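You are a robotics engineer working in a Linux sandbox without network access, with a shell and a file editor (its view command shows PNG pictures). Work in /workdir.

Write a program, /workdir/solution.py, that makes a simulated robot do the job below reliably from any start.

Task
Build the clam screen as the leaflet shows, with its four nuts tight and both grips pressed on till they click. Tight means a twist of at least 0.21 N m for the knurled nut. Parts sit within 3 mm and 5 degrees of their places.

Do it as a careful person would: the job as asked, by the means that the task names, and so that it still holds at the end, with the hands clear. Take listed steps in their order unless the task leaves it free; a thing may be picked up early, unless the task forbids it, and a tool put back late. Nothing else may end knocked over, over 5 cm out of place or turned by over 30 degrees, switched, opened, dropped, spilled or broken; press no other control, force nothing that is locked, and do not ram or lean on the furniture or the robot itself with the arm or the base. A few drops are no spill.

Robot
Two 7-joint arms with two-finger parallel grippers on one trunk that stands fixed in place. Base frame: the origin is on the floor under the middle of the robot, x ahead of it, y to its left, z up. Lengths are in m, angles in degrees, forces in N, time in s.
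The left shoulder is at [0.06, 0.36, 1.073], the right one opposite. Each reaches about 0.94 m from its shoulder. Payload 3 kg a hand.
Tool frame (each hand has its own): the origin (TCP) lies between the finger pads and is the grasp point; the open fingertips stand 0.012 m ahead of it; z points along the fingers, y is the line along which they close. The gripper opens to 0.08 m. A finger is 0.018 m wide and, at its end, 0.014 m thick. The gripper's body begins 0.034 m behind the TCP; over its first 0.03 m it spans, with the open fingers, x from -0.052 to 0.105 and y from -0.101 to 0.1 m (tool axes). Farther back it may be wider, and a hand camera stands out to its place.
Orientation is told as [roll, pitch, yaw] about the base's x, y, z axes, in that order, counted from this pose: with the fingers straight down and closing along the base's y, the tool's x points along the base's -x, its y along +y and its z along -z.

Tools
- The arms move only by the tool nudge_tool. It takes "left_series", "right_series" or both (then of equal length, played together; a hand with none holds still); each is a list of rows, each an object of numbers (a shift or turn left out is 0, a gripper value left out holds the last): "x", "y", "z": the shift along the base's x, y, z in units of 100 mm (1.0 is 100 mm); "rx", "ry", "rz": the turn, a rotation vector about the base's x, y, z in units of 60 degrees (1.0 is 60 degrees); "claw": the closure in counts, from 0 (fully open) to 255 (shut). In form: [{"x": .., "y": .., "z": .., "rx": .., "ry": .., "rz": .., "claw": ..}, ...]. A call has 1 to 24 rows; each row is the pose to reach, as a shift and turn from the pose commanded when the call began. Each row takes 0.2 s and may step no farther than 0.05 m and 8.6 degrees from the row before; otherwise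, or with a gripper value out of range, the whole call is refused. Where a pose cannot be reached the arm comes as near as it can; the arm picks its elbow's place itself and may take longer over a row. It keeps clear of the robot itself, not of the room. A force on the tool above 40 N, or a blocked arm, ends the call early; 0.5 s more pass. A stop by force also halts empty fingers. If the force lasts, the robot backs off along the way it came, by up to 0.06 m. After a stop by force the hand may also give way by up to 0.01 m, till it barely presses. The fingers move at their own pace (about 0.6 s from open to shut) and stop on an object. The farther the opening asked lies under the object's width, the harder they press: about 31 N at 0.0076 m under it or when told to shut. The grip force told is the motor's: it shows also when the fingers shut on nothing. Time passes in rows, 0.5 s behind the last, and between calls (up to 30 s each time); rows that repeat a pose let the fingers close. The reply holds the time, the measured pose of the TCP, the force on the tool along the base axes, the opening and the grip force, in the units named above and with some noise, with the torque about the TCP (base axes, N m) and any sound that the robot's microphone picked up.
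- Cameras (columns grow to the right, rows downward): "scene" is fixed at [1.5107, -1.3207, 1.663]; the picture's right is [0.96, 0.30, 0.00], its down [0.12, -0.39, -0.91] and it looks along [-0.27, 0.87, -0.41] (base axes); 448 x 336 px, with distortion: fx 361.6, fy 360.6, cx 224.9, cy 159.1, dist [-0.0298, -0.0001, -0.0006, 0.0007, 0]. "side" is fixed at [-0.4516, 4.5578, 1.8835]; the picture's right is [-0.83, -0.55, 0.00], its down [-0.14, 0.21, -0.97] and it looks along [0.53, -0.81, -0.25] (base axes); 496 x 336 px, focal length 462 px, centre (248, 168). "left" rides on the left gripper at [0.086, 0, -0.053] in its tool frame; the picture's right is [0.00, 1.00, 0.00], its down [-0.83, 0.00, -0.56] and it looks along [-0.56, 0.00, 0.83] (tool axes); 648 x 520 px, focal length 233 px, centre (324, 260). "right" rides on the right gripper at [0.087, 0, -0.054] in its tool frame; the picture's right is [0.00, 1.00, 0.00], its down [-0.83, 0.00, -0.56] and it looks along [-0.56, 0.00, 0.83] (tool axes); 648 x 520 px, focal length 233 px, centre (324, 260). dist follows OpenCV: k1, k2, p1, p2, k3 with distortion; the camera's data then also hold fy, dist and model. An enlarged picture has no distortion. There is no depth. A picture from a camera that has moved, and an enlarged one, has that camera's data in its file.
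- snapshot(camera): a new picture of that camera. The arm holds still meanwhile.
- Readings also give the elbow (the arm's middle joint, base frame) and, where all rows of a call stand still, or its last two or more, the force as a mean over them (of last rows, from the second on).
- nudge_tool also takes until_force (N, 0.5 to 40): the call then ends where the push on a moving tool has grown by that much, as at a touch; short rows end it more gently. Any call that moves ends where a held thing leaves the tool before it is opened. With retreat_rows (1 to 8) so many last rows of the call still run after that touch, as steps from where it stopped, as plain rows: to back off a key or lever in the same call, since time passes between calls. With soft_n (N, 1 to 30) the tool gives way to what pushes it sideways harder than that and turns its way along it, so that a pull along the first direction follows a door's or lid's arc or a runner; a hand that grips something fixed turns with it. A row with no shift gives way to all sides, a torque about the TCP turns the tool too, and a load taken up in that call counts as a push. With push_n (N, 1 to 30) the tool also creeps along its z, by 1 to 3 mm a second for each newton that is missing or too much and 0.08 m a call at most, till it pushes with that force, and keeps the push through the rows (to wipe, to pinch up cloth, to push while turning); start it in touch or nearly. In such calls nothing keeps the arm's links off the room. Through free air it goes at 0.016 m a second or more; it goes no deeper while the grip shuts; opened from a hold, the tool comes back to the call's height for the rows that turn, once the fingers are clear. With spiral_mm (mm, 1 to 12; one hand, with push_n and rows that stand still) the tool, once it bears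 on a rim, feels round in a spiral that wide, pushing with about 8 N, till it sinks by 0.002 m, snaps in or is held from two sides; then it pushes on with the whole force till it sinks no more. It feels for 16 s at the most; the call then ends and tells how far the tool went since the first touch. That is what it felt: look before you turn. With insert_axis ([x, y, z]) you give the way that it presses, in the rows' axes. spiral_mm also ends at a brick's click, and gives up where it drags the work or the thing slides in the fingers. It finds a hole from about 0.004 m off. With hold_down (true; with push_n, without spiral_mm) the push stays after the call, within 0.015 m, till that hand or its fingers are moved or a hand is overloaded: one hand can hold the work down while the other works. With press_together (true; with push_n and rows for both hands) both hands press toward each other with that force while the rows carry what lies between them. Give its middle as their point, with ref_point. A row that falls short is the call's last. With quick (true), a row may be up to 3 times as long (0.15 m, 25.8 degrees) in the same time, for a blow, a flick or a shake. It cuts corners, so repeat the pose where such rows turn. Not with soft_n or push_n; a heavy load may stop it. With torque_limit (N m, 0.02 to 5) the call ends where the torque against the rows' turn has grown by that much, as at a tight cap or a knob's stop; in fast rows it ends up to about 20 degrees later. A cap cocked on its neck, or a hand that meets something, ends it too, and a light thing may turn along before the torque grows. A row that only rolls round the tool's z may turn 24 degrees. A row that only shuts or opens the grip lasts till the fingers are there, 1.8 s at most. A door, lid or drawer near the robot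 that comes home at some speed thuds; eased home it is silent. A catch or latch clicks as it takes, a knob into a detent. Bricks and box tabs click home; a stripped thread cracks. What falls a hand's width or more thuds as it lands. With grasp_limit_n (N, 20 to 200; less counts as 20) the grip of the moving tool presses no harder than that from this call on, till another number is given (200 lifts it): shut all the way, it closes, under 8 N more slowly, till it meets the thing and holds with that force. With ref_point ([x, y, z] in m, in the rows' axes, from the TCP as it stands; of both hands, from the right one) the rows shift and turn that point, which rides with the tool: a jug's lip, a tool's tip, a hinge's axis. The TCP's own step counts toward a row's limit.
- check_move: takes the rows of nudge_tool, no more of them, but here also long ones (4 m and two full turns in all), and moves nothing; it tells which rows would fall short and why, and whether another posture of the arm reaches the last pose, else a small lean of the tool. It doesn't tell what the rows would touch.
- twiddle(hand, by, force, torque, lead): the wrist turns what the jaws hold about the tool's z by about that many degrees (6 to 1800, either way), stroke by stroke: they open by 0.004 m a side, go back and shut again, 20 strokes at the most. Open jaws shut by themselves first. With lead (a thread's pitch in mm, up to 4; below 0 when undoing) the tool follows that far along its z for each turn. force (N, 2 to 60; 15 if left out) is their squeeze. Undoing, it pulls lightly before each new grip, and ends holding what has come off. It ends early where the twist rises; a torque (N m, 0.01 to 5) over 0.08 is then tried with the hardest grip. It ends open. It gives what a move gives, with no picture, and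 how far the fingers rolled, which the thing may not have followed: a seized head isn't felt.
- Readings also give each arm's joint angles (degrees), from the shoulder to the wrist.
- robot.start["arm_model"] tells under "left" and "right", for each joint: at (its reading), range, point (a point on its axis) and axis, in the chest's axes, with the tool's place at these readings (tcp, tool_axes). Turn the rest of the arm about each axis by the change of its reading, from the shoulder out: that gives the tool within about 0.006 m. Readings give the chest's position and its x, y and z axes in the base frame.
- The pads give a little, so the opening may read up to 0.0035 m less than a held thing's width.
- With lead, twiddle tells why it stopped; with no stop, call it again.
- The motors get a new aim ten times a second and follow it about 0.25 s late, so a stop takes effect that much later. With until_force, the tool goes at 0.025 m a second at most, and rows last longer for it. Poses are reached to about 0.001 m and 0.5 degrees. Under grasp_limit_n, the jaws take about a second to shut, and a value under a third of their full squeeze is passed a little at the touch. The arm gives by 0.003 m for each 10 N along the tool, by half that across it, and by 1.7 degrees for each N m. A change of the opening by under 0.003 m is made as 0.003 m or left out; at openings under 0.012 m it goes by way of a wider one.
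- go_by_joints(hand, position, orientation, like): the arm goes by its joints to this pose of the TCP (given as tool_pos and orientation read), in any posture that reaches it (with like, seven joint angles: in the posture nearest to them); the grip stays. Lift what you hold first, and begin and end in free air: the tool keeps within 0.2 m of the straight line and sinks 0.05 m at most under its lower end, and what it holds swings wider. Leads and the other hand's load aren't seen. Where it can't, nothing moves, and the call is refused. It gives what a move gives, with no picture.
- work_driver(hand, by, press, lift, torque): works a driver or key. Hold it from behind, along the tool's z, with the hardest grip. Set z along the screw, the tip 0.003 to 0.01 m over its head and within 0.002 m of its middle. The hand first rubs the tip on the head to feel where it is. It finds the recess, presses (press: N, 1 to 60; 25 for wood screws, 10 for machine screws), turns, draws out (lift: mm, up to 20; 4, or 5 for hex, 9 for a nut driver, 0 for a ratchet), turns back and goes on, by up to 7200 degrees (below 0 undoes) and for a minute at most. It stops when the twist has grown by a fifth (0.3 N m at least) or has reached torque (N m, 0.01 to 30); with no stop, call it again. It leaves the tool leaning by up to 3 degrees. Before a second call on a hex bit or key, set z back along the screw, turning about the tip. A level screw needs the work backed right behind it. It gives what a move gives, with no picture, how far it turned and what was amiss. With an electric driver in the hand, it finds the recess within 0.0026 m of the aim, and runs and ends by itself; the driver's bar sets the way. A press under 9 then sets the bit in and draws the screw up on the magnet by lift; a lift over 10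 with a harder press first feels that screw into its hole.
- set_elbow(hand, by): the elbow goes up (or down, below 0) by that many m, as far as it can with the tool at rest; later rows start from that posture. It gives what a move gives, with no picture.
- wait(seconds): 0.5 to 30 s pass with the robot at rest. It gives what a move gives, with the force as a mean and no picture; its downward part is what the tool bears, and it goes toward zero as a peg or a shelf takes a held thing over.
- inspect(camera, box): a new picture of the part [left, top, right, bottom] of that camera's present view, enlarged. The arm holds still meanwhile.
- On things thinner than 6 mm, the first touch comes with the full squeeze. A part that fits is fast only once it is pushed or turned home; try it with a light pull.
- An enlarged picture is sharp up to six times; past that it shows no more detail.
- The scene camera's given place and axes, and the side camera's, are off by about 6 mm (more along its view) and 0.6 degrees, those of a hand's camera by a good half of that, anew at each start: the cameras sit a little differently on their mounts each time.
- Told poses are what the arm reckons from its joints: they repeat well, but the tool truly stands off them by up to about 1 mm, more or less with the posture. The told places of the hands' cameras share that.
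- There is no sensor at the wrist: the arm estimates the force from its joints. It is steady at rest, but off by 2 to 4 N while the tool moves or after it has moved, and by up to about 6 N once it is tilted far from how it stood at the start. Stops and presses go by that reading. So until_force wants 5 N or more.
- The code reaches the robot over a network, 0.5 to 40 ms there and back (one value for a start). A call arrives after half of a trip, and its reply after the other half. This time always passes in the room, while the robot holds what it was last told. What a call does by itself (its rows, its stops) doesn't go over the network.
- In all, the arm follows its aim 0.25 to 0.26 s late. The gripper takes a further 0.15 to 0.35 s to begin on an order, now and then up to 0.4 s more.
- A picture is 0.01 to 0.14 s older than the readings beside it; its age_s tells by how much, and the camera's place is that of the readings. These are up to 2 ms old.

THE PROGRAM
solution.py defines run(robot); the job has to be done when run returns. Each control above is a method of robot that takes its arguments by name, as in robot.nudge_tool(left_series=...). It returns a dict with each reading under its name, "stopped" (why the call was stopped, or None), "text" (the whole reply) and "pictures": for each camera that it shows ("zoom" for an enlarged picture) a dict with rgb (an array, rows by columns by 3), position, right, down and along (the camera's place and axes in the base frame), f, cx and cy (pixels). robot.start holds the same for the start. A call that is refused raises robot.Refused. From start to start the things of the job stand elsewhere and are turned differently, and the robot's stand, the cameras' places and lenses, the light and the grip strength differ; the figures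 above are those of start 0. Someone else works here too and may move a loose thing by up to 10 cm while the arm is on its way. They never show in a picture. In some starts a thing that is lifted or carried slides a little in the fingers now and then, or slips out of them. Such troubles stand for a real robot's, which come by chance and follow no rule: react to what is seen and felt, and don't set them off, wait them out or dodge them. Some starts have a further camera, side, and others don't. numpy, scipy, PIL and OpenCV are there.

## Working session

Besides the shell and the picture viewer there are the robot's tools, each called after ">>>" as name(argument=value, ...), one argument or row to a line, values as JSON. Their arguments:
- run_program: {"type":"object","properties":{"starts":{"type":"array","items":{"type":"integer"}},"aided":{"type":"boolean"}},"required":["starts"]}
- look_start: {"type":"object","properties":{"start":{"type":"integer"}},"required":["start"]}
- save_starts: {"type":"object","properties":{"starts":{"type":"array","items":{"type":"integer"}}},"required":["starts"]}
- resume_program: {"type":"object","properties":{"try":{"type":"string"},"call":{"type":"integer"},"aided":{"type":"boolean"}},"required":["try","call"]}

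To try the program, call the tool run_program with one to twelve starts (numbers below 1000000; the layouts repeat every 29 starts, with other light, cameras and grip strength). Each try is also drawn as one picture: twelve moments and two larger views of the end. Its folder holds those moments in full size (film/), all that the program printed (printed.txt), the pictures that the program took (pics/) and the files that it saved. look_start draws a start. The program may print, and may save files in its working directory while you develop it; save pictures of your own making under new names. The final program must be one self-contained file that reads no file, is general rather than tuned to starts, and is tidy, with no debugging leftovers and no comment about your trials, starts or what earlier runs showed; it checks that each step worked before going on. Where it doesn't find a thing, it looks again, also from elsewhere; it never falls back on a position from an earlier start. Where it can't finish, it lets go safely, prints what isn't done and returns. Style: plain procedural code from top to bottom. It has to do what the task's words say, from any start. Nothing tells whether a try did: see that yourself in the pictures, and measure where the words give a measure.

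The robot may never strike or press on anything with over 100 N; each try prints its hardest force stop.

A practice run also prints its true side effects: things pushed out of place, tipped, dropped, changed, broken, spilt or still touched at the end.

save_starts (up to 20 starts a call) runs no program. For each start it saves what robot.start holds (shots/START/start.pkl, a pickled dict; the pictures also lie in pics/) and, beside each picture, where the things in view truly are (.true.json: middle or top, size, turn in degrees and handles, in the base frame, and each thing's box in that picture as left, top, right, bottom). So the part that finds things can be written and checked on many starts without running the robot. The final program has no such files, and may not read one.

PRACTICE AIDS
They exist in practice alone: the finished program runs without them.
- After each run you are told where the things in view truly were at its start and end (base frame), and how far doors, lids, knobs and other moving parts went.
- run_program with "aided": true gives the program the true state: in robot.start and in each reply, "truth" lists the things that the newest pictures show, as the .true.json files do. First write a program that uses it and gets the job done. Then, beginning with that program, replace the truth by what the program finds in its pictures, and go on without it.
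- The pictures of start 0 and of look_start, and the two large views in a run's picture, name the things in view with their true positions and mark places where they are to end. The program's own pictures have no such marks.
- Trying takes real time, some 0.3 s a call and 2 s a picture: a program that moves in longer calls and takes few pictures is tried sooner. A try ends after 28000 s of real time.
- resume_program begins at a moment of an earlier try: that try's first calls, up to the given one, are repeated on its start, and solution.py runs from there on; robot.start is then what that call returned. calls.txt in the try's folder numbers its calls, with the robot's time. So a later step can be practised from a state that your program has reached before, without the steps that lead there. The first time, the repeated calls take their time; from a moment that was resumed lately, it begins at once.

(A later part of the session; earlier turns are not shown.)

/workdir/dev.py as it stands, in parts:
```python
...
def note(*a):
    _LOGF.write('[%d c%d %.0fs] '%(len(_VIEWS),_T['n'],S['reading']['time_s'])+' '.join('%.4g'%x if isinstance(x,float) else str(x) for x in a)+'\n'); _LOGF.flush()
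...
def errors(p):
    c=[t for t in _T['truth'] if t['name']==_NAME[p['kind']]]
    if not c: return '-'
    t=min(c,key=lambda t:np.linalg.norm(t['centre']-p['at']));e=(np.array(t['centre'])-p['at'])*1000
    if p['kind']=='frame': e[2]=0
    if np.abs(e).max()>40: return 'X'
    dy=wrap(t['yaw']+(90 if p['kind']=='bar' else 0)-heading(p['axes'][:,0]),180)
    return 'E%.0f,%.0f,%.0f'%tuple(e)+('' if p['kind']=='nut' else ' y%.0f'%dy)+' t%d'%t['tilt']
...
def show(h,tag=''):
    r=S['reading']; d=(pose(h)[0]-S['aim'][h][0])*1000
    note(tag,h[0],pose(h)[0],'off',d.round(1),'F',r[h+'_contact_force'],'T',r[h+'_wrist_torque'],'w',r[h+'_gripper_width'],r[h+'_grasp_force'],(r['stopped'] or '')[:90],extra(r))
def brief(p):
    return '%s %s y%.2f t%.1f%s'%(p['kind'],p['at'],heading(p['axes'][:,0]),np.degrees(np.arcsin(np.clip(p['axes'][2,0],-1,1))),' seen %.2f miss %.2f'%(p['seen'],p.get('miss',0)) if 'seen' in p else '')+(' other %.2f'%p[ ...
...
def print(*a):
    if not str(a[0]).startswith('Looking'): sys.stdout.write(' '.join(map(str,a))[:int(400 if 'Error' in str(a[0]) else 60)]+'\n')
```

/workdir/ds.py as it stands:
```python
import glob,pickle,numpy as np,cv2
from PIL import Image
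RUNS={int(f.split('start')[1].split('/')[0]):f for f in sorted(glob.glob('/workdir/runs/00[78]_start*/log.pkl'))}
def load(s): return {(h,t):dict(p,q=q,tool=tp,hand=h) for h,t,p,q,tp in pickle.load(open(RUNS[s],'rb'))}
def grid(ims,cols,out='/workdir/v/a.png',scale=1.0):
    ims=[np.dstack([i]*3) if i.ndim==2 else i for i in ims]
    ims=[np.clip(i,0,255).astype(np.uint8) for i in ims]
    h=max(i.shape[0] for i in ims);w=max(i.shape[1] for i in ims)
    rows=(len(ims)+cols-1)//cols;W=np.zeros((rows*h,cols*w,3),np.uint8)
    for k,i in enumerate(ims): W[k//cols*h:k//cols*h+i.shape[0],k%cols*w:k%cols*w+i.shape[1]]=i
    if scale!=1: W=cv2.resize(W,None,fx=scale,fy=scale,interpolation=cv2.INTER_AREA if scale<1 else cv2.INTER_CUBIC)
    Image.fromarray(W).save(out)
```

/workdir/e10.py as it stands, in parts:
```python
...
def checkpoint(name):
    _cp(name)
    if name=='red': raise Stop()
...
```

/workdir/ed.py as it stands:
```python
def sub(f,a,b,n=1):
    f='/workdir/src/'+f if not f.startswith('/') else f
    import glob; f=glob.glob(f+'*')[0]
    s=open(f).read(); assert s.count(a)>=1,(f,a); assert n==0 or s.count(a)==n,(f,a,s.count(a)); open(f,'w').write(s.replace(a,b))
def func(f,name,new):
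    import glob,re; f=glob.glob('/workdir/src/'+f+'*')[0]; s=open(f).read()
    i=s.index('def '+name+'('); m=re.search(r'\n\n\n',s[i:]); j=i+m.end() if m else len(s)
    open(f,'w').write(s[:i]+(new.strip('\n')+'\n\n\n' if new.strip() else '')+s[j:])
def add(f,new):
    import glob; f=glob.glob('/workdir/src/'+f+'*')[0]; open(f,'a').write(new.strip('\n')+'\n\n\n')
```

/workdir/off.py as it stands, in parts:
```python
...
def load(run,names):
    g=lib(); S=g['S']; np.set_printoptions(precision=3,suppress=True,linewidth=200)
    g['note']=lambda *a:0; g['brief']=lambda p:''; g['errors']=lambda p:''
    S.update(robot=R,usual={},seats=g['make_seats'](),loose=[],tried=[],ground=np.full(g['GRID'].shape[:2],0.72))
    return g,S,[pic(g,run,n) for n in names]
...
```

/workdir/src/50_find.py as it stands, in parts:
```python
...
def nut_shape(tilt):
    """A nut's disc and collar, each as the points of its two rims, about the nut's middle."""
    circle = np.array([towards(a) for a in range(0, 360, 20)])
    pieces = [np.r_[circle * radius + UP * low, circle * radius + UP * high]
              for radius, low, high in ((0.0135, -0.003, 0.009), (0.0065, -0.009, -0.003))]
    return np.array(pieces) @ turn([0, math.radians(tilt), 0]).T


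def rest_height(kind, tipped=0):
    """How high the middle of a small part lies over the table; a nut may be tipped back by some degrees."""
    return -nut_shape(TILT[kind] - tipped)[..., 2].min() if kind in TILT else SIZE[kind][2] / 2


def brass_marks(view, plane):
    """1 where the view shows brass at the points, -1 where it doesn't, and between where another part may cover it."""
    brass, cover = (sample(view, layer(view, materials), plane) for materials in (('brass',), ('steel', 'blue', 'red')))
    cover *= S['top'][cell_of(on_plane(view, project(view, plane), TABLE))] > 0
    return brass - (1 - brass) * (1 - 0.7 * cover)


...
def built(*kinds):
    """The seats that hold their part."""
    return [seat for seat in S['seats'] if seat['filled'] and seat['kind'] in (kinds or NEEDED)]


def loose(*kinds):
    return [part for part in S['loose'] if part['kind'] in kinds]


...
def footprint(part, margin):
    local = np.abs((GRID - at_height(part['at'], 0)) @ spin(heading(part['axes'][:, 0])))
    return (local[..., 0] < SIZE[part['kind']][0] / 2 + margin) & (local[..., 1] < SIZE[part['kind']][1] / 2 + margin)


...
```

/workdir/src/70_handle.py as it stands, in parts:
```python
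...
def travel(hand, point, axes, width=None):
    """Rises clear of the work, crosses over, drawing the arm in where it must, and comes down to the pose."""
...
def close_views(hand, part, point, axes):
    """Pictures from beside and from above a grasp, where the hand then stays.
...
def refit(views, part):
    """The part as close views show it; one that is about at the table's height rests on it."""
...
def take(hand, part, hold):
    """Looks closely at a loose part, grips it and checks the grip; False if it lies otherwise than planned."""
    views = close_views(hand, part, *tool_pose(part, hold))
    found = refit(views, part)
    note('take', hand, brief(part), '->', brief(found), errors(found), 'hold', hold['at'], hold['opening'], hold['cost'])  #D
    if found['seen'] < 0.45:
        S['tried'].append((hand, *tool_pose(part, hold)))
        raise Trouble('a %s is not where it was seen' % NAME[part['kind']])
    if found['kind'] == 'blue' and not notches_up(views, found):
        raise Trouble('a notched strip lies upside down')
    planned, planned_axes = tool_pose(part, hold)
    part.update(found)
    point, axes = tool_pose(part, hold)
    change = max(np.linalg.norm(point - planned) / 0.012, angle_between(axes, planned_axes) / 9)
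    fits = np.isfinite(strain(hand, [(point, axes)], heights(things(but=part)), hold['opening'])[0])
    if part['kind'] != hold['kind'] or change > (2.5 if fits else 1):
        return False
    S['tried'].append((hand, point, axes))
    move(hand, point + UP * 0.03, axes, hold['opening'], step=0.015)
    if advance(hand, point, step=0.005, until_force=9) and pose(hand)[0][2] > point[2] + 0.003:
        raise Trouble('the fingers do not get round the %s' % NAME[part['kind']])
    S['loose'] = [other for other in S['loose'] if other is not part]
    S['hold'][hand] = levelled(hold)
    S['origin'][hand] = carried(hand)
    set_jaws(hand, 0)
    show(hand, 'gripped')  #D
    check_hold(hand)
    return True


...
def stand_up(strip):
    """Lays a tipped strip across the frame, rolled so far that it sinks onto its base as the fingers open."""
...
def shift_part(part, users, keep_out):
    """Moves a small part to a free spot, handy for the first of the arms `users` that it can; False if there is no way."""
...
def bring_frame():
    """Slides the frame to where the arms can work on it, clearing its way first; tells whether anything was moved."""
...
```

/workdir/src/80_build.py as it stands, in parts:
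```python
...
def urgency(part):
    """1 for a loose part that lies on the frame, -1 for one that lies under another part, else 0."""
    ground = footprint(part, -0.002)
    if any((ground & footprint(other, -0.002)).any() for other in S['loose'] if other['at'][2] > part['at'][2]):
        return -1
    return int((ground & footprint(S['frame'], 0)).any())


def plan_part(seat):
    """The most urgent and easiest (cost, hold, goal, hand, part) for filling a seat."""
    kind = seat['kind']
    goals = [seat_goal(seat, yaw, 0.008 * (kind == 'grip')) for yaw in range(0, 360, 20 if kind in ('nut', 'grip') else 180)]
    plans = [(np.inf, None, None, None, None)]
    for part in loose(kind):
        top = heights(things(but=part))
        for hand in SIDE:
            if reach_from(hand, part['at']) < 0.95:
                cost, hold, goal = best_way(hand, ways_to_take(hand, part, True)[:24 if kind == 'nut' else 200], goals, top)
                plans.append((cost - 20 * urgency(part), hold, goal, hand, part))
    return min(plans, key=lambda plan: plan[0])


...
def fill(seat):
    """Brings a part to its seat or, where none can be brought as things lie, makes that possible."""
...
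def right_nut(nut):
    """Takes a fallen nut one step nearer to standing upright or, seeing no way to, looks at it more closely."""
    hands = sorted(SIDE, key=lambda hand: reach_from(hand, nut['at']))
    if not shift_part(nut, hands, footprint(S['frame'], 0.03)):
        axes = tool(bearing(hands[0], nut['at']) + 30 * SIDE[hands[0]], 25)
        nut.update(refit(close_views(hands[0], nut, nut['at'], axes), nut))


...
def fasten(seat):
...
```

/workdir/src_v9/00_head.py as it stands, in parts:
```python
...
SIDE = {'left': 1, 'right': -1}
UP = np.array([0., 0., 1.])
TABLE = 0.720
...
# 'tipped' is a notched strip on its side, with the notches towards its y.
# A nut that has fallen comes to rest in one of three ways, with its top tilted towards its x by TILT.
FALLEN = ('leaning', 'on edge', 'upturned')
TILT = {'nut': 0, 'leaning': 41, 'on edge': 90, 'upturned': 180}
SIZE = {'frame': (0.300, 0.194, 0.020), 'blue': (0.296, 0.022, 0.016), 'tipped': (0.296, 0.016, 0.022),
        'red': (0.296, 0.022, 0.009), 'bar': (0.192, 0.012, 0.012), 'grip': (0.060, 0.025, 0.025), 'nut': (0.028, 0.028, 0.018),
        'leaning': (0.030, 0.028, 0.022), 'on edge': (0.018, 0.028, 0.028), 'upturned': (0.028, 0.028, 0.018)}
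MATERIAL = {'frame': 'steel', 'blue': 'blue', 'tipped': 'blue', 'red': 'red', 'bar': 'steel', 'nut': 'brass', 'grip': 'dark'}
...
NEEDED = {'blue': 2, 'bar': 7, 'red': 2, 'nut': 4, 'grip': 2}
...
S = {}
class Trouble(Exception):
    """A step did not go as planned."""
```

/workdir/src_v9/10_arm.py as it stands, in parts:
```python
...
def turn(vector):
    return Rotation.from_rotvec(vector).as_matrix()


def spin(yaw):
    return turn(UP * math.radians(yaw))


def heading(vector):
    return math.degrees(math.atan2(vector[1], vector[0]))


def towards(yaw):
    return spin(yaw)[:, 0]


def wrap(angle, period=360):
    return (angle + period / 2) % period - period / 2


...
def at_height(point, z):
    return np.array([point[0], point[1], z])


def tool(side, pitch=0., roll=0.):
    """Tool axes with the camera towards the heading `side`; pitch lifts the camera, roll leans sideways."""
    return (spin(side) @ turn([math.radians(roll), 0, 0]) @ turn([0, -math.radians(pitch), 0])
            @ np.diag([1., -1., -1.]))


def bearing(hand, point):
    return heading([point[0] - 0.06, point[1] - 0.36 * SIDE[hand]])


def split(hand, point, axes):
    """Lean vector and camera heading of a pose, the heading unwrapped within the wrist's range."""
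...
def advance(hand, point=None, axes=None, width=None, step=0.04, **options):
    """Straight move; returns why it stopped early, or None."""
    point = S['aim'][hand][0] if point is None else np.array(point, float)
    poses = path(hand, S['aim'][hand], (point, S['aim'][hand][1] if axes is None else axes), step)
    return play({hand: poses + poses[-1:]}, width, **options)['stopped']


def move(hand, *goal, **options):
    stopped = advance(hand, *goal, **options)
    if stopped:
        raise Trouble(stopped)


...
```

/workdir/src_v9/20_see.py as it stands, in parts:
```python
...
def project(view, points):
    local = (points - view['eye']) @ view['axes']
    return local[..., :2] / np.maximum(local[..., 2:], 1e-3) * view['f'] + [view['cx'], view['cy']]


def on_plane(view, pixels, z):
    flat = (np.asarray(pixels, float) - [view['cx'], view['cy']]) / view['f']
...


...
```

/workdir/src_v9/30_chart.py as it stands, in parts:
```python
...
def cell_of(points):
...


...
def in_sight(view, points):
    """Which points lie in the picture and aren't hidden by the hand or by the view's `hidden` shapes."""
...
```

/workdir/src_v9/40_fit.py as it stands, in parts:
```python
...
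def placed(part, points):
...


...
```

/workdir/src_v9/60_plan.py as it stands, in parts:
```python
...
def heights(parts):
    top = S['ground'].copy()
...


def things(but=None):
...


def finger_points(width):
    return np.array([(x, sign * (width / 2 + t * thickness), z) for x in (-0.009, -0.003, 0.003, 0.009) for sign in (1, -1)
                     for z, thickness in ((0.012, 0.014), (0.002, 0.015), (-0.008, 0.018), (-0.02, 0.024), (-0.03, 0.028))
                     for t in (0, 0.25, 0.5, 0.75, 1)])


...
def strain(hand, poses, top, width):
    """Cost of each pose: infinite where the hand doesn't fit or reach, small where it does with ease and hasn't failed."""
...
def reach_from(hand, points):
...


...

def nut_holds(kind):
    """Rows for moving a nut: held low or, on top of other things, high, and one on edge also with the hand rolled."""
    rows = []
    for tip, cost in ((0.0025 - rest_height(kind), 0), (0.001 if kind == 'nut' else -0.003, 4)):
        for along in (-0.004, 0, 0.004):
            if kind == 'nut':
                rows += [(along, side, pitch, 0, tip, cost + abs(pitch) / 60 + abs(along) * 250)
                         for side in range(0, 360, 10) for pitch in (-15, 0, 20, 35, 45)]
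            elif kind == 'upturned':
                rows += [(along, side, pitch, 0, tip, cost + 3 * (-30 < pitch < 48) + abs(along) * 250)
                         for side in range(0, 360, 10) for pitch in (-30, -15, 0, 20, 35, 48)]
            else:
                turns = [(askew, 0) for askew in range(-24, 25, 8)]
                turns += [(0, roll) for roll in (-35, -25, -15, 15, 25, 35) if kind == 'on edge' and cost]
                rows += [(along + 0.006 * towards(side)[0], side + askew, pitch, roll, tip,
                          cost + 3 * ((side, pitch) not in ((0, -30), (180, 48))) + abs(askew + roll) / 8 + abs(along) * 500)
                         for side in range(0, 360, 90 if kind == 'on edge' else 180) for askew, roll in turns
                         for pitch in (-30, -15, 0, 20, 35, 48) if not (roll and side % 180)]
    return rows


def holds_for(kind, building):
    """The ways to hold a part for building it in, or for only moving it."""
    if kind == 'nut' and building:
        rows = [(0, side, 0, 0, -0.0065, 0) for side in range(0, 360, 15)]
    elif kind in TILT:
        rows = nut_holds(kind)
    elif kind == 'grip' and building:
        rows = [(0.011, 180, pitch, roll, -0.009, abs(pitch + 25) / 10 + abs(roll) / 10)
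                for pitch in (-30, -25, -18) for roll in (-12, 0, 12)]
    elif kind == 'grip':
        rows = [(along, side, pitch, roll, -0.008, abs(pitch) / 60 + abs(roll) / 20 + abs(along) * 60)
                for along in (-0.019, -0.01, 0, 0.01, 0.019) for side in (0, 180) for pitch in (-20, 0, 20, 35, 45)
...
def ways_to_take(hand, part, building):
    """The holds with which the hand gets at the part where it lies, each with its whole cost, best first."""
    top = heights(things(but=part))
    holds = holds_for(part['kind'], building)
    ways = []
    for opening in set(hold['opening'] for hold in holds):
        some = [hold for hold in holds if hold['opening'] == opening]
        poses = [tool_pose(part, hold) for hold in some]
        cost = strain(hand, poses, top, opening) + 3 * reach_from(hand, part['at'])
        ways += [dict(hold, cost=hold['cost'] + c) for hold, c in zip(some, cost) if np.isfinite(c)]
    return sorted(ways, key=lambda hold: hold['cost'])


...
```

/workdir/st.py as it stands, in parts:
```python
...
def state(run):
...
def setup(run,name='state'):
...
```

```bash
cd /workdir && python3 - <<'E'
from ed import *
func('90','build','''def work_on(seat):
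    """Does the next thing that brings a seat nearer to holding its part fast."""
    if seat['filled']:
        fasten(seat)
        return
    if not built():
        bring_frame()
    if loose('tipped') and 1 not in map(urgency, loose('blue')):
        stand_up(loose('tipped')[0])
    elif loose(*FALLEN):
        right_nut(loose(*FALLEN)[0])
    else:
        fill(seat)


def build():
    """Takes the leaflet's steps in their order."""
    for seat in S['seats']:
        steps = 0
        while not (seat['filled'] and seat['fast']):
            steps += 1
            if steps > 11:
                raise Trouble('the work does not advance')
            work_on(seat)
        if steps and len(built(seat['kind'])) == NEEDED[seat['kind']]: checkpoint(seat['kind'])  #D
''')
E
cat > t57.py <<'E'
from st import *
import re,sys
tot=[]
for r in sorted(glob.glob('runs/03[78]*')):
    run=r[5:]; S=state(run); f=S['frame']; log=open(r+'/log.txt').read(); row=[]
    for m in re.finditer(r'plan \S+ (\w+) nut \[([^\]]*)\].* nut \[([^\]]*)\]',log):
        a,b=[(np.array(list(map(float,x.split())))-f['at'])@f['axes'] for x in (m[2],m[3])]
        P=np.linspace(a,b,200); L=np.linalg.norm((b-a)[:2])
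        over=((np.abs(P[:,0])<0.13)&(np.abs(P[:,1])<0.08)).mean()*L
        row.append('%s%.0f/%.0f'%(m[1][0],over*100,L*100)); tot.append((over,L))
    print(run,*row)
t=np.array(tot); print(t.sum(0),(t[:,0]>0.02).mean())
E
python3 t57.py
```

```text
037_start609 l0/25 r0/18 r0/12 l0/6 r0/19
037_start611 l0/44 r0/19 l0/37 r0/31
037_start612 l0/29 r0/18 l0/12 r0/39
037_start613 l0/18 r0/20 r17/43 l24/35
037_start615 l0/19 r0/36 l0/35 r0/19
037_start617 l0/20 r0/20 r0/51 l0/33
037_start618 l0/21 r0/17 l0/8 r0/37
037_start633 r28/57 r0/37 l0/7 r0/36
037_start634 l0/31 r0/42 l0/39 r0/36
037_start635 l0/15 r0/20 r0/64 l25/35
037_start636 l0/20 r0/17 l0/9 r0/14
037_start637 r28/43 r0/34 r0/33 l0/17 l24/37
038_start639 l0/24 r0/15 r0/40 l0/8 r0/10
038_start643 l0/36 r0/17 r25/36 l24/69 l25/58
038_start645 l0/20 r0/35 l0/9
038_start648 l0/20 r0/17 l0/9 l0/16 r0/11
038_start649 l0/25 r0/15 l0/29 r0/28
038_start650 l0/30 r0/18 r23/65 l26/67
038_start651 l0/18 r0/37 l0/26 r0/36
038_start652 l0/36 r0/12 l0/38 r0/24
038_start653 l0/22 r0/24 l0/9 r0/8
038_start654 l0/29 r0/19 r24/59 l26/59
038_start655 l0/18 r0/41 l0/37 r0/41
038_start657 l0/36 r0/37 l0/36 r0/38
[ 3.18985079 28.47395793] 0.13
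```

```bash
cd /workdir && cat > t58.py <<'E'
from st import *
import re,sys
for run in '037_start613 037_start633 037_start635 037_start637 038_start643 038_start650 038_start654'.split():
    g,S,V=setup(run,'red'); f=S['frame']; print(run,g['place_of'](f).round(2))
    for part in g['loose'](*g['TILT']):
        row=[]
        for seat in S['seats'][11:15]:
            goals=[g['seat_goal'](seat,yaw) for yaw in range(0,360,20)]; top=g['heights'](g['things'](but=part))
            row.append('/'.join('%.1f'%g['best_way'](h,g['ways_to_take'](h,part,True)[:24],goals,top)[0] if g['reach_from'](h,part['at'])<0.95 else '-' for h in g['SIDE']))
        print('  ',part['at'][:2].round(2),((part['at']-f['at'])@f['axes'])[:2].round(2),*row)
print([s['at'][:2] for s in S['seats'][11:15]])
E
python3 t58.py
```

```text
037_start613 [ 0.68 -0.04 90.05]
   [0.64 0.17] [0.21 0.04] 1.9/inf inf/3.3 1.9/3.3 1.9/3.3
   [0.65 0.23] [0.27 0.03] 1.9/inf inf/inf 1.8/inf 1.9/inf
   [ 0.61 -0.34] [-0.3   0.07] inf/inf inf/1.7 inf/1.7 inf/1.7
   [ 0.6  -0.28] [-0.24  0.08] inf/inf inf/1.7 inf/1.7 inf/1.7
037_start633 [ 0.64 -0.08 96.79]
   [ 0.53 -0.47] [-0.38  0.16] -/1.7 -/1.6 -/1.5 -/1.6
   [0.56 0.12] [0.21 0.06] 1.8/2.3 inf/2.2 1.7/2.1 1.8/2.2
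   [ 0.64 -0.56] [-0.47  0.06] -/2.0 -/1.9 -/1.8 -/1.9
   [ 0.72 -0.55] [-0.48 -0.02] -/2.3 -/2.2 -/2.1 -/2.2
037_start635 [ 0.64 -0.05 96.26]
   [0.57 0.14] [0.2  0.05] 1.7/3.4 inf/2.3 1.7/2.2 1.8/2.3
   [0.63 0.15] [ 0.2  -0.01] 1.9/3.6 inf/2.5 1.9/2.4 1.9/2.5
   [ 0.59 -0.3 ] [-0.25  0.08] inf/2.8 inf/1.7 inf/1.7 inf/1.7
   [ 0.58 -0.56] [-0.5   0.12] -/2.9 -/1.8 -/1.7 -/1.8
037_start637 [ 0.63 -0.06 91.28]
   [0.6  0.23] [0.29 0.02] 1.7/inf inf/inf 1.7/inf 1.8/inf
   [0.61 0.17] [0.23 0.01] 1.8/2.6 inf/2.4 1.8/2.4 1.8/2.5
   [ 0.54 -0.31] [-0.25  0.1 ] inf/1.7 inf/1.6 inf/1.5 inf/1.6
   [ 0.6  -0.51] [-0.45  0.04] -/1.9 -/1.7 -/1.7 -/1.8
038_start643 [ 0.65 -0.01 89.47]
   [0.71 0.53] [ 0.54 -0.05] 2.1/- inf/- 2.1/- 2.1/-
   [0.59 0.45] [0.46 0.07] 1.7/- inf/- 1.7/- 1.7/-
   [ 0.59 -0.24] [-0.23  0.06] inf/inf inf/1.7 inf/1.7 inf/1.7
   [ 0.66 -0.22] [-0.21 -0.01] inf/inf inf/1.9 inf/1.9 inf/1.9
038_start650 [ 0.63 -0.06 91.68]
   [ 0.56 -0.27] [-0.21  0.08] inf/1.8 inf/1.6 inf/1.6 inf/1.7
   [0.61 0.37] [0.43 0.  ] 1.7/inf inf/inf 1.7/inf 1.8/inf
   [0.7  0.45] [ 0.51 -0.09] 2.0/- inf/- 2.0/- 2.1/-
   [ 0.63 -0.57] [-0.51  0.02] -/2.0 -/1.9 -/1.9 -/1.9
038_start654 [ 0.65  0.02 85.1 ]
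   [ 0.55 -0.2 ] [-0.23  0.09] 2.4/inf inf/1.7 2.4/1.7 2.4/1.7
   [0.71 0.44] [ 0.42 -0.03] 2.1/- inf/- 2.1/- 2.0/-
   [0.78 0.44] [ 0.42 -0.09] 2.3/- inf/- 2.3/- 2.3/-
   [ 0.63 -0.42] [-0.44 -0.01] -/inf -/1.8 -/1.8 -/1.8
[array([ 0.135, -0.085]), array([-0.135, -0.085]), array([0.135, 0.085]), array([-0.135,  0.085])]
```

```bash
cd /workdir && python3 - <<'E'
from ed import *
sub('00',"""# A nut that has fallen comes to rest in one of three ways, with its top tilted towards its x by TILT.
FALLEN = ('leaning', 'on edge', 'upturned')
TILT = {'nut': 0, 'leaning': 41, 'on edge': 90, 'upturned': 180}
""","""# A nut that has fallen on the table comes to rest in one of three ways, with its top tilted towards its x by TILT.
# One that is 'lodged' on or between other things may lie in any way, and its own axes are tilted with it.
FALLEN = ('leaning', 'on edge', 'upturned', 'lodged')
TILT = {'nut': 0, 'leaning': 41, 'on edge': 90, 'upturned': 180, 'lodged': 0}
""")
sub('00',"""'upturned': (0.028, 0.028, 0.018)}""","""'upturned': (0.028, 0.028, 0.018),
        'lodged': (0.028, 0.028, 0.018)}""")
func('50','fit_lie','''def match_lies(views, middle, span, lies):
    """The lies of a nut, each shifted from the middle to where it best fills the silhouettes, and how well it `fills` them."""
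    ticks = np.arange(-span - 0.03, span + 0.0301, 0.001)
    plane = middle + np.stack(np.broadcast_arrays(ticks[:, None], ticks[None], 0.), -1)
    weights = [(in_sight(view, plane) / (view['eye'][2] - middle[2]) ** 2).astype(np.float32) for view in views]
    brass = [brass_marks(view, plane) * weight for view, weight in zip(views, weights)]
    shapes = {kind: nut_shape(TILT[kind]) for kind in TILT}
    found = []
    for kind, z, axes in lies:
        part = dict(kind=kind, at=at_height(middle, z), axes=axes)
        masks = np.zeros((len(views), 61, 61), np.float32)
        for view, mask in zip(views, masks):
            for piece in on_plane(view, project(view, placed(part, shapes[kind])), middle[2]) - middle:
                cv2.fillConvexPoly(mask, cv2.convexHull(np.rint(piece[:, 1::-1] * 16000 + 480).astype(np.int32)), 1, shift=4)
        score = sum(cv2.matchTemplate(image, mask, cv2.TM_CCORR) for image, mask in zip(brass, masks))
        i, j = np.unravel_index(score.argmax(), score.shape)
        area = sum((weight[i:i + 61, j:j + 61] * mask).sum() for weight, mask in zip(weights, masks))
        found.append(dict(part, at=at_height(plane[i + 30, j + 30], z), fills=score.max(), seen=float(score.max() / (area + 1))))
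    return found


def fit_lie(views, nut, span):
    """Of the ways in which a nut can lie, on the table or lodged on other things, the one that the views show."""
    ways = [(kind, rest_height(kind), spin(heading(nut['axes'][:, 0]) + yaw)) for kind in TILT if kind != 'lodged'
            for yaw in (range(0, 360, 8) if TILT[kind] % 180 else (0,))]
    found = []
    for level in TABLE + np.array([0, 0.012, 0.02, 0.028, 0.038, 0.045]):
        lies = [(kind, level + rise, axes) for kind, rise, axes in ways]
        found += [(part['fills'] * (1 - 0.025 * (part['kind'] != 'nut') - 0.055 * (level > TABLE)), level, part)
                  for part in match_lies(views, at_height(nut['at'], level + 0.01), span, lies)]
    _, level, best = max(found, key=lambda entry: entry[0])
    note('lie', {k: '%.3f' % (max(f[0] for f in found if f[2]['kind'] == k) / _) for k in TILT if k != 'lodged'}, level)  #D
    if level == TABLE and (best['kind'] == 'nut' or not footprint(S['frame'], 0.01)[cell_of(best['at'])]):
        return best
    tilts = [nut['axes'] @ turn(towards(yaw) * math.radians(tilt)) for tilt in range(0, 181, 15)
             for yaw in np.linspace(0, 360, max(1, round(24 * math.sin(math.radians(tilt)))), endpoint=False)]
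    found = [part for z in best['at'][2] + np.arange(-0.009, 0.01, 0.003)
             for part in match_lies(views, at_height(best['at'], z), 0.01, [('lodged', z, axes) for axes in tilts])]
    return max(found, key=lambda part: part['fills'])
''')
func('60','nut_holds','''def nut_holds(kind):
    """Rows for moving a nut that lies on the table."""
    rows, tip = [], 0.0025 - rest_height(kind)
    for along in (-0.004, 0, 0.004):
        if kind == 'nut':
            rows += [(along, side, pitch, 0, tip, abs(pitch) / 60 + abs(along) * 250)
                     for side in range(0, 360, 10) for pitch in (-15, 0, 20, 35, 45)]
        elif kind == 'upturned':
            rows += [(along, side, pitch, 0, tip, 3 * (-30 < pitch < 48) + abs(along) * 250)
                     for side in range(0, 360, 10) for pitch in (-30, -15, 0, 20, 35, 48)]
        else:
            rows += [(along + 0.006 * towards(side)[0], side + askew, pitch, 0, tip,
                      3 * ((side, pitch) not in ((0, -30), (180, 48))) + abs(askew) / 8 + abs(along) * 500)
                     for side in range(0, 360, 90 if kind == 'on edge' else 180) for askew in range(-24, 25, 8)
                     for pitch in (-30, -15, 0, 20, 35, 48)]
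    return rows


def disc_holds():
    """The ways to pinch the disc of a lodged nut, across its rim or its faces, with the fingertips `depth` past its middle."""
    grips = [(side, pitch, 0, depth, 0.028, cost) for side in range(0, 360, 15) for pitch in range(-180, 180, 15)
             for depth, cost in ((0.007, 0), (0.003, 1.5), (-0.001, 4)) if depth > 0 or abs(wrap(pitch, 180)) < 50]
    grips += [(side, 0, roll, -0.007, 0.012, 4) for side in range(0, 360, 15) for roll in (-90, 90)]
    holds = []
    for side, pitch, roll, depth, width, cost in grips:
        axes, level = tool(side, pitch, roll), tool(0, np.clip(pitch, -20, 35))
        holds += [dict(kind='lodged', at=(along, 0, 0.012 - depth) - 0.003 * axes[2], axes=axes.T, level=level.T, width=width,
                       opening=width + opening, cost=cost + abs(along) * 250 + (0.014 - opening) * 100)
                  for along in (-0.004, 0, 0.004) for opening in (0.014, 0.007)]
    return holds
''')
sub('60','''    if kind == 'nut' and building:
        rows = [(0, side''','''    if kind == 'lodged':
        return disc_holds()
    if kind == 'nut' and building:
        rows = [(0, side''')
sub('60',"""    holds = holds_for(part['kind'], building)
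    ways = []
""","""    holds = holds_for(part['kind'], building)
    if part['kind'] == 'lodged':
        leans = angle_of_lean(part, holds)
        holds = [dict(hold, cost=hold['cost'] + lean / 15) for hold, lean in zip(holds, leans) if lean < 50]
    ways = []
""")
sub('60',"leans = angle_of_lean(part, holds)","leans = np.degrees(np.arccos(np.clip([-hold['axes'][2] @ part['axes'][2] for hold in holds], -1, 1)))")
sub('70',"    move(hand, point + UP * 0.03, axes, hold['opening'], step=0.015)","    move(hand, point + 0.03 * (-axes[:, 2] if part['kind'] == 'lodged' else UP), axes, hold['opening'], step=0.015)")
sub('80',"""                plans.append((cost - 20 * urgency(part), hold, goal, hand, part))""","""                way = np.linalg.norm(part['at'] - goals[0]['at']) * (kind in ('nut', 'grip'))
                plans.append((cost + 4 * way - 20 * urgency(part), hold, goal, hand, part))""")
E
sed -i "s/^_NAME={/_NAME={'lodged':'knurled nut',/" dev.py
cat > t59.py <<'E'
from st import *
import re,sys,time,math
from multiprocessing import Pool
def one(run):
    out=[]; ims=[]
    g,S,V=setup(run,'again0'); g['note']=lambda *a:None
    log=open('runs/%s/log.txt'%run).read(); n=int(re.search(r'\[(\d+) c\d+ \d+s\] LOOSE',log)[1]); end=int(re.findall(r'\[(\d+) c\d+ \d+s\] (?:LOOSE|END)',log)[1])
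    t=time.time(); g['take_stock'](V[n-4:n]) if 0 else None
    nuts=g['loose'](*g['TILT']); new=[]
    for p in nuts:
        if not g['footprint'](S['frame'],0.01)[g['cell_of'](p['at'])]: continue
        far=g['fit_lie'](V[n-4:n],p,0.02)
        # first close views of this nut
        for i in range(n,end-2):
            v=V[i]
            if v['held'] is None and np.linalg.norm((v['eye']-p['at'])[:2])<0.06 and v['eye'][2]>0.9 and np.linalg.norm((V[i+2]['tool'][0]-p['at'])[:2])<0.03: break
        else: i=None
        vs=V[i:i+3] if i else V[n-4:n]
        t=time.time(); f=g['fit_lie'](vs,far,0.02); t=time.time()-t
        p.update(f)
        tr=[x for x in vs[-1]['truth'] if x['name']=='knurled nut' and np.linalg.norm(x['centre']-f['at'])<0.015]
        tilt=lambda f:np.degrees(np.arccos(f['axes'][2,2])) if f['kind']=='lodged' else g['TILT'][f['kind']]
        out.append([p,'%s %s uv%s far z%.3f t%.0f | %s z%.3f t%.0f seen %.2f %.1fs'%(run[-3:],i,((f['at']-S['frame']['at'])@S['frame']['axes'])[:2].round(3),far['at'][2],tilt(far),f['kind'],f['at'][2],tilt(f),f['seen'],t)+''.join(' TRUE %s t%d'%(((x['centre']-f['at'])*1000).round(),x['tilt']) for x in tr)])
        for v in vs[:3]:
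            c=g['project'](v,f['at']); s=0.03*v['f']/((f['at']-v['eye'])@v['axes'][:,2]); z=55/s
            M=np.array([[z,0,55-z*(c[0]-.5)],[0,z,55-z*(c[1]-.5)]]); im=cv2.warpAffine(v['rgb'],M,(110,110),flags=cv2.INTER_CUBIC)
            for piece in g['project'](v,g['placed'](f,g['nut_shape'](g['TILT'][f['kind']]))):
                cv2.polylines(im,[cv2.convexHull(np.rint((piece-c)*z+55).astype(np.int32))],1,(0,255,0))
            ims.append(im)
    rows=[]
    for p,s in out:
        t=time.time(); w={h:g['ways_to_take'](h,p,False) for h in g['SIDE'] if g['reach_from'](h,p['at'])<0.89}
        rows.append(s+' ways '+' '.join('%d:%s'%(len(x),'%.1f'%x[0]['cost'] if x else '') for x in w.values())+' %.1fs'%(time.time()-t))
    return rows,ims
runs=[r[5:] for r in sorted(glob.glob('runs/039*'))]
with Pool(4) as P: res=P.map(one,runs)
for r,_ in res: print(*r,sep='\n')
ims=[i for _,x in res for i in x]
while len(ims)%12: ims.append(ims[0]*0)
cv2.imwrite('v/a.png',np.vstack([np.hstack(ims[i:i+12]) for i in range(0,len(ims),12)])[:,:,::-1])
E
python3 t59.py
```

```text
635 104 uv[0.14  0.044] far z0.749 t165 | lodged z0.746 t58 seen 0.86 5.1s TRUE [1. 1. 3.] t180 ways 68:5.1 58:5.5 1.0s
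639 103 uv[0.02  0.037] far z0.759 t45 | lodged z0.765 t134 seen 0.84 5.7s TRUE [ 1. -6. -6.] t43 ways 0: 0: 0.9s
639 106 uv[-0.015  0.06 ] far z0.759 t60 | lodged z0.760 t47 seen 0.89 4.7s ways 0: 0: 1.0s
639 118 uv[-0.119 -0.032] far z0.746 t15 | lodged z0.746 t15 seen 0.92 4.6s TRUE [ 0. -2.  2.] t21 ways 4:5.7 4:5.3 1.1s
639 130 uv[-0.114  0.05 ] far z0.748 t75 | lodged z0.750 t61 seen 0.84 4.7s ways 0: 0: 0.8s
650 109 uv[-0.134 -0.024] far z0.757 t180 | lodged z0.749 t15 seen 0.77 5.3s ways 12:6.3 57:3.8 1.1s
650 118 uv[-0.08  -0.006] far z0.759 t45 | lodged z0.759 t45 seen 0.88 4.7s TRUE [-0.  0. -0.] t44 ways 37:4.5 69:3.9 1.1s
650 None uv[0.115 0.054] far z0.733 t60 | lodged z0.733 t53 seen 0.40 5.9s ways 0: 0: 0.8s
651 112 uv[-0.081  0.029] far z0.759 t45 | lodged z0.759 t45 seen 0.91 5.7s ways 6:6.7 8:6.5 1.2s
651 115 uv[-0.054 -0.039] far z0.757 t45 | lodged z0.756 t32 seen 0.85 4.8s TRUE [1. 0. 3.] t43 ways 0: 0: 1.0s
651 127 uv[-0.053  0.053] far z0.756 t45 | lodged z0.760 t148 seen 0.87 4.7s TRUE [ 0.  3. -1.] t40 ways 0: 0: 0.9s
651 139 uv[0.112 0.046] far z0.748 t75 | lodged z0.747 t62 seen 0.80 4.6s ways 0: 0: 0.8s
652 102 uv[-0.084 -0.029] far z0.765 t150 | lodged z0.763 t180 seen 0.87 4.8s ways 246:3.9 330:3.5 1.6s
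652 114 uv[ 0.047 -0.027] far z0.761 t15 | lodged z0.761 t15 seen 0.85 4.7s TRUE [ 0. -1. -1.] t7 ways 435:3.1 407:3.2 1.7s
652 117 uv[0.116 0.039] far z0.749 t120 | lodged z0.744 t7 seen 0.90 4.7s TRUE [1. 1. 0.] t2 ways 4:6.2 4:6.6 1.2s
653 115 uv[-0.05   0.033] far z0.760 t30 | lodged z0.760 t15 seen 0.89 5.2s TRUE [ 1.  2. -1.] t15 ways 36:6.6 36:6.5 0.7s
653 115 uv[-0.054  0.059] far z0.764 t15 | lodged z0.764 t15 seen 0.88 3.4s ways 44:4.0 44:3.9 0.5s
653 139 uv[0.117 0.035] far z0.751 t135 | lodged z0.749 t180 seen 0.92 3.5s TRUE [-1.  1. -5.] t0 ways 0: 0: 0.5s
655 105 uv[ 0.015 -0.006] far z0.761 t15 | lodged z0.760 t0 seen 0.86 3.3s ways 227:6.2 239:6.0 0.9s
655 117 uv[0.016 0.033] far z0.765 t120 | lodged z0.762 t120 seen 0.79 3.3s TRUE [-0. -1.  2.] t119 ways 0: 0: 0.5s
657 111 uv[-0.05   0.035] far z0.767 t165 | lodged z0.764 t162 seen 0.82 3.7s TRUE [-1. -2. -3.] t1 ways 49:4.7 64:4.2 0.7s
657 114 uv[-0.084  0.049] far z0.758 t90 | lodged z0.761 t103 seen 0.84 3.7s ways 0: 0: 0.3s
```

View /workdir/v/a.png

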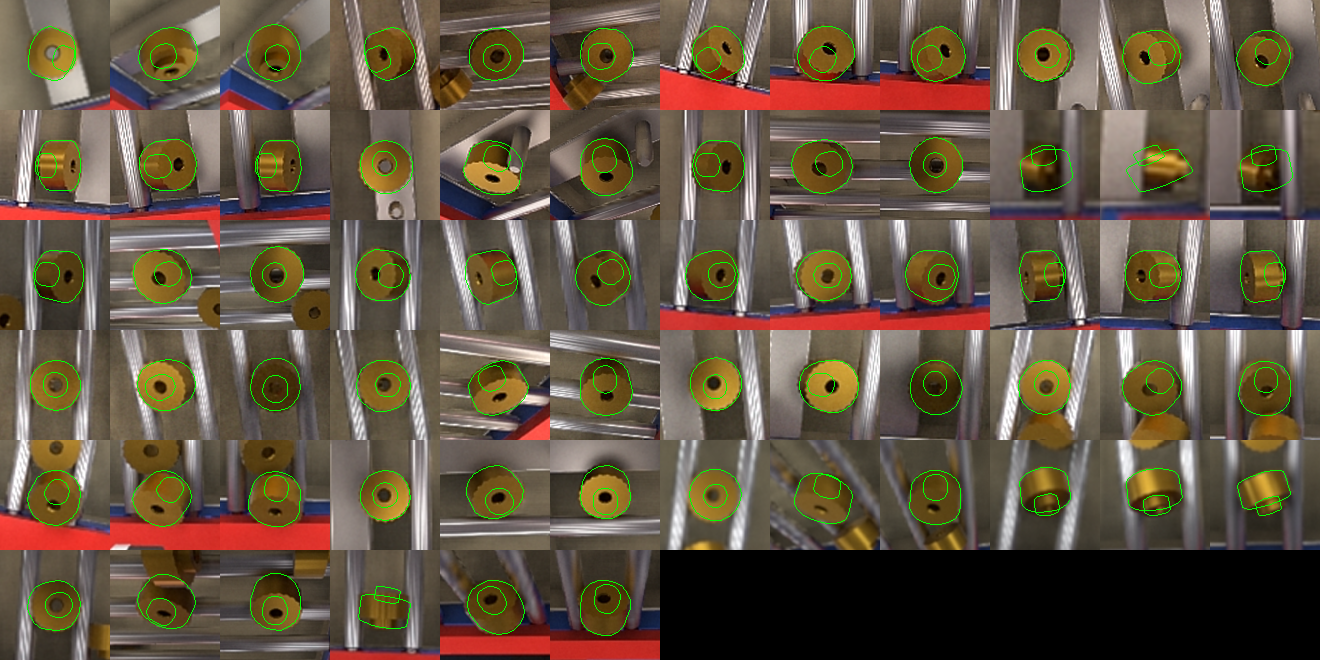

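```bash
cd /workdir && sed -i "s/^    rows=\[\]$/    rows=[]; pickle.dump([p for p,_ in out],open('v\/lodged_%s.pkl'%run,'wb'))/" t59.py && python3 t59.py >/dev/null; cat > t60.py <<'E'
from st import *
import re,sys,time,math
from multiprocessing import Pool
def one(run):
    g,S,V=setup(run,'again0'); g['note']=lambda *a:None; rows=[]
    for p in pickle.load(open('v/lodged_%s.pkl'%run,'rb')):
        S['loose']=[p]; top=g['heights'](g['things'](but=p)); H=g['disc_holds']()
        H=[h for h in H if -h['axes'][2]@p['axes'][2]>math.cos(math.radians(50))]
        best={}
        for o in sorted(set(h['opening'] for h in H)):
            hs=[h for h in H if h['opening']==o]; best[round(o,3)]=round(float(g['room'](top,[g['tool_pose'](p,h) for h in hs],o).max())*1000,1)
        w={h:g['ways_to_take'](h,p,False) for h in g['SIDE'] if g['reach_from'](h,p['at'])<0.89}
        b=min([(x[0],h) for h,x in w.items() if x],key=lambda x:x[0]['cost'],default=None)
        s=''
        if b: pt,ax=g['tool_pose'](p,b[0]); s='cost %.1f lean %.0f w%.3f o%.3f at%s'%(b[0]['cost'],np.degrees(np.arccos(-ax[2,2])),b[0]['width'],b[0]['opening'],(b[0]['at']+0.003*b[0]['axes'][:,2]).round(3))
        rows.append('%s uv%s z%.3f t%.0f room %s ways %s %s'%(run[-3:],((p['at']-S['frame']['at'])@S['frame']['axes'])[:2].round(3),p['at'][2],np.degrees(np.arccos(p['axes'][2,2])),list(best.values()),[len(x) for x in w.values()],s))
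    return rows
with Pool(4) as P:
    for r in P.map(one,[r[5:] for r in sorted(glob.glob('runs/039*'))]): print(*r,sep='\n')
E
python3 t60.py
```

```text
635 uv[0.14  0.044] z0.746 t58 room [-18.8, -18.8, 9.2, 10.7] ways [68, 58] cost 5.1 lean 2 w0.028 o0.035 at[-0.004  0.     0.009]
639 uv[0.02  0.037] z0.765 t134 room [-31.1, -31.1, 5.2, 0.3] ways [35, 38] cost 5.8 lean 31 w0.028 o0.035 at[-0.004  0.     0.005]
639 uv[-0.015  0.06 ] z0.760 t47 room [-14.9, -17.4, -2.3, -2.7] ways [0, 0] 
639 uv[-0.119 -0.032] z0.746 t15 room [3.1, 3.1] ways [4, 4] cost 5.3 lean 15 w0.028 o0.035 at[0.    0.    0.009]
639 uv[-0.114  0.05 ] z0.750 t61 room [-20.0, -20.0, -6.5, -7.1] ways [0, 0] 
650 uv[-0.134 -0.024] z0.749 t15 room [7.0, 4.3] ways [12, 57] cost 3.8 lean 4 w0.028 o0.035 at[-0.004  0.     0.005]
650 uv[-0.08  -0.006] z0.759 t45 room [-36.9, -36.9, 8.4, 8.1] ways [37, 69] cost 3.9 lean 30 w0.028 o0.042 at[0.    0.    0.005]
650 uv[0.115 0.054] z0.733 t53 room [-29.3, -29.3, -26.3, -25.3] ways [0, 0] 
651 uv[-0.081  0.029] z0.759 t45 room [-36.5, -36.5, 4.0, 4.0] ways [9, 14] cost 6.5 lean 30 w0.028 o0.042 at[-0.004  0.     0.009]
651 uv[-0.054 -0.039] z0.756 t32 room [-0.5, -5.7] ways [0, 0] 
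651 uv[-0.053  0.053] z0.760 t148 room [-7.8, -7.8] ways [0, 0] 
651 uv[0.112 0.046] z0.747 t62 room [-23.5, -23.5, -9.2, -13.1] ways [0, 0] 
652 uv[-0.084 -0.029] z0.763 t180 room [9.7, 9.7] ways [254, 338] cost 3.5 lean 0 w0.028 o0.042 at[0.    0.    0.009]
652 uv[ 0.047 -0.027] z0.761 t15 room [12.2, 12.2] ways [441, 421] cost 3.1 lean 15 w0.028 o0.042 at[0.    0.    0.005]
652 uv[0.116 0.039] z0.744 t7 room [3.3, -10.2] ways [4, 4] cost 6.2 lean 18 w0.028 o0.035 at[-0.004  0.     0.009]
653 uv[-0.05   0.033] z0.760 t15 room [3.4, 3.8] ways [142, 146] cost 6.0 lean 1 w0.028 o0.042 at[0.    0.    0.013]
653 uv[-0.054  0.059] z0.764 t15 room [4.6, 4.6] ways [112, 112] cost 3.9 lean 8 w0.028 o0.042 at[0.    0.    0.009]
653 uv[0.117 0.035] z0.749 t180 room [-5.8, -6.4] ways [0, 0] 
655 uv[ 0.015 -0.006] z0.760 t0 room [11.9, 11.9] ways [582, 607] cost 3.0 lean 15 w0.028 o0.042 at[0.    0.    0.005]
655 uv[0.016 0.033] z0.762 t120 room [-16.8, -16.8, -1.2, -0.2] ways [0, 0] 
657 uv[-0.05   0.035] z0.764 t162 room [10.0, 9.9] ways [87, 118] cost 4.2 lean 4 w0.028 o0.035 at[0.    0.    0.009]
657 uv[-0.084  0.049] z0.761 t103 room [-4.2, -5.0, -0.7, -0.2] ways [0, 0] 
```

```bash
cd /workdir && python3 - <<'E'
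from ed import *
func('80','right_nut','''def draw_nut(hand, nut):
    """Sets the shut fingertips on a nut that is lodged near a long side of the frame, and draws it along the bars."""
    crown = max(placed(nut, nut_shape(0).reshape(-1, 3)), key=lambda point: point[2])
    way = S['frame']['axes'][:, 1] * np.sign((S['frame']['at'] - nut['at']) @ S['frame']['axes'][:, 1])
    poses = [(crown + way * ahead + UP * 0.012, tool(heading(way) + side)) for ahead in (0, 0.005) for side in range(0, 360, 90)]
    costs = strain(hand, poses, around(nut), 0)
    note('draw', costs.round(1))  #D
    if np.isfinite(costs.min()):
        point, axes = poses[costs.argmin()]
        travel(hand, point + UP * 0.03, axes, 0)
        advance(hand, point - UP * 0.003, step=0.003, until_force=5)
        show(hand, 'pressed')  #D
        advance(hand, S['aim'][hand][0] + way * 0.035, step=0.003, until_force=12)
        show(hand, 'drawn')  #D
        move(hand, S['aim'][hand][0] + UP * 0.04, step=0.02)
        nut['at'] = nut['at'] + way * 0.02


def right_nut(nut):
    """Takes a fallen nut one step nearer to standing upright or, seeing no way to, looks at it more closely."""
    hands = sorted(SIDE, key=lambda hand: reach_from(hand, nut['at']))
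    if not shift_part(nut, hands, footprint(S['frame'], 0.03)):
        axes = tool(bearing(hands[0], nut['at']) + 30 * SIDE[hands[0]], 25)
        nut.update(refit(close_views(hands[0], nut, nut['at'], axes), nut))
        note('closer', brief(nut), errors(nut))  #D
        if nut['kind'] == 'lodged' and not any(ways_to_take(hand, nut, False) for hand in hands):
            draw_nut(hands[0], nut)
''')
sub('60','''def finger_points(width):''','''def around(part):
    """Heights of all but a part; to get at a lodged nut, the fingertips may touch what it rests on."""
    return heights(things(but=part)) - 0.002 * (part['kind'] == 'lodged')


def finger_points(width):''')
sub('60','''    top = heights(things(but=part))
    holds = holds_for''','''    top = around(part)
    holds = holds_for''')
sub('70',"[(point, axes)], heights(things(but=part)), hold['opening'])","[(point, axes)], around(part), hold['opening'])")
E
grep -n "things(" src/*.py; python3 t60.py | cut -c1-130; for r in runs/039*; do echo $r $(grep "TOP dropped" $r/log.txt); done; cat e6.py | head -20
```

```text
src/60_plan.py:31:def things(but=None):
src/60_plan.py:37:    return heights(things(but=part)) - 0.002 * (part['kind'] == 'lodged')
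src/70_handle.py:231:    top = heights(things(but=strip))
src/70_handle.py:252:    top = heights(things(but=part))
src/80_build.py:33:        top = heights(things(but=part))
635 uv[0.14  0.044] z0.746 t58 room [-18.8, -18.8, 9.2, 10.7] ways [110, 92] cost 4.5 lean 17 w0.028 o0.042 at[0.    0.    0.009]
639 uv[0.02  0.037] z0.765 t134 room [-31.1, -31.1, 5.2, 0.3] ways [68, 73] cost 4.5 lean 4 w0.028 o0.035 at[0.    0.    0.009]
639 uv[-0.015  0.06 ] z0.760 t47 room [-14.9, -17.4, -2.3, -2.7] ways [0, 0] 
639 uv[-0.119 -0.032] z0.746 t15 room [3.1, 3.1] ways [4, 8] cost 5.3 lean 15 w0.028 o0.035 at[0.    0.    0.009]
639 uv[-0.114  0.05 ] z0.750 t61 room [-20.0, -20.0, -6.5, -7.1] ways [0, 0] 
650 uv[-0.134 -0.024] z0.749 t15 room [7.0, 4.3] ways [42, 123] cost 3.8 lean 4 w0.028 o0.035 at[-0.004  0.     0.005]
650 uv[-0.08  -0.006] z0.759 t45 room [-36.9, -36.9, 8.4, 8.1] ways [71, 124] cost 3.6 lean 4 w0.028 o0.042 at[0.    0.    0.009]
650 uv[0.115 0.054] z0.733 t53 room [-29.3, -29.3, -26.3, -25.3] ways [0, 0] 
651 uv[-0.081  0.029] z0.759 t45 room [-36.5, -36.5, 4.0, 4.0] ways [26, 34] cost 5.5 lean 30 w0.028 o0.042 at[0.    0.    0.009]
651 uv[-0.054 -0.039] z0.756 t32 room [-0.5, -5.7] ways [2, 2] cost 9.1 lean 17 w0.028 o0.035 at[-0.004  0.     0.013]
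651 uv[-0.053  0.053] z0.760 t148 room [-7.8, -7.8] ways [0, 0] 
651 uv[0.112 0.046] z0.747 t62 room [-23.5, -23.5, -9.2, -13.1] ways [0, 0] 
652 uv[-0.084 -0.029] z0.763 t180 room [9.7, 9.7] ways [458, 655] cost 3.5 lean 0 w0.028 o0.042 at[0.    0.    0.009]
652 uv[ 0.047 -0.027] z0.761 t15 room [12.2, 12.2] ways [684, 640] cost 2.2 lean 0 w0.028 o0.042 at[0.    0.    0.005]
652 uv[0.116 0.039] z0.744 t7 room [3.3, -10.2] ways [8, 8] cost 5.5 lean 7 w0.028 o0.035 at[-0.004  0.     0.009]
653 uv[-0.05   0.033] z0.760 t15 room [3.4, 3.8] ways [317, 321] cost 3.5 lean 1 w0.028 o0.042 at[0.    0.    0.009]
653 uv[-0.054  0.059] z0.764 t15 room [4.6, 4.6] ways [226, 228] cost 3.7 lean 4 w0.028 o0.042 at[0.    0.    0.009]
653 uv[0.117 0.035] z0.749 t180 room [-5.8, -6.4] ways [0, 0] 
655 uv[ 0.015 -0.006] z0.760 t0 room [11.9, 11.9] ways [918, 975] cost 3.0 lean 15 w0.028 o0.042 at[0.    0.    0.005]
655 uv[0.016 0.033] z0.762 t120 room [-16.8, -16.8, -1.2, -0.2] ways [14, 14] cost 7.0 lean 16 w0.028 o0.042 at[0.    0.    0.013]
657 uv[-0.05   0.035] z0.764 t162 room [10.0, 9.9] ways [174, 220] cost 3.0 lean 18 w0.028 o0.042 at[0.    0.    0.005]
657 uv[-0.084  0.049] z0.761 t103 room [-4.2, -5.0, -0.7, -0.2] ways [6, 12] cost 3.4 lean 2 w0.028 o0.042 at[0.    0.    0.009]
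runs/039_start635 [100 c410 729s] TOP dropped
runs/039_start639 [99 c409 731s] TOP dropped
runs/039_start650 [105 c430 800s] TOP dropped
runs/039_start651 [108 c438 805s] TOP dropped
runs/039_start652 [98 c383 687s] TOP dropped
runs/039_start653 [111 c435 809s] TOP dropped
runs/039_start655 [101 c400 717s] TOP dropped
runs/039_start657 [107 c441 817s] TOP dropped
def _exp(robot):
    global work
    work=lambda:None
    _run(robot)
    get_ready()
    rng=np.random.default_rng(int(abs(S['frame']['at'][0])*1e5))
    used=np.zeros(GRID.shape[:2],bool)
    n=0
    for nut in list(loose('nut')):
        ways=[(h,hand) for hand in SIDE for h in ways_to_take(hand,nut,True)[:1]]
        if not ways or n>=4: continue
        hold,hand=min(ways,key=lambda w:w[0]['cost'])
        try:
            if not take(hand,nut,hold): continue
            lift(hand); n+=1
            top=heights(things()); gap=ndimage.distance_transform_edt(~((top>TABLE+.001)|used))*CELL
            sc=np.minimum(np.minimum(gap*1.5,S['top']),0.12)-3*np.maximum(reach_from(hand,GRID)-0.74,0)
            spot=GRID[np.unravel_index(sc.argmax(),sc.shape)]; used|=np.linalg.norm(GRID-spot,axis=-1)<0.02
            travel(hand,at_height(spot,rng.uniform(0.76,0.81)),tool(bearing(hand,spot)+rng.uniform(0,60)*SIDE[hand],rng.uniform(35,48)))
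            set_jaws(hand,0.06); S['hold'][hand]=None; act('wait',seconds=2); look(hand)
```

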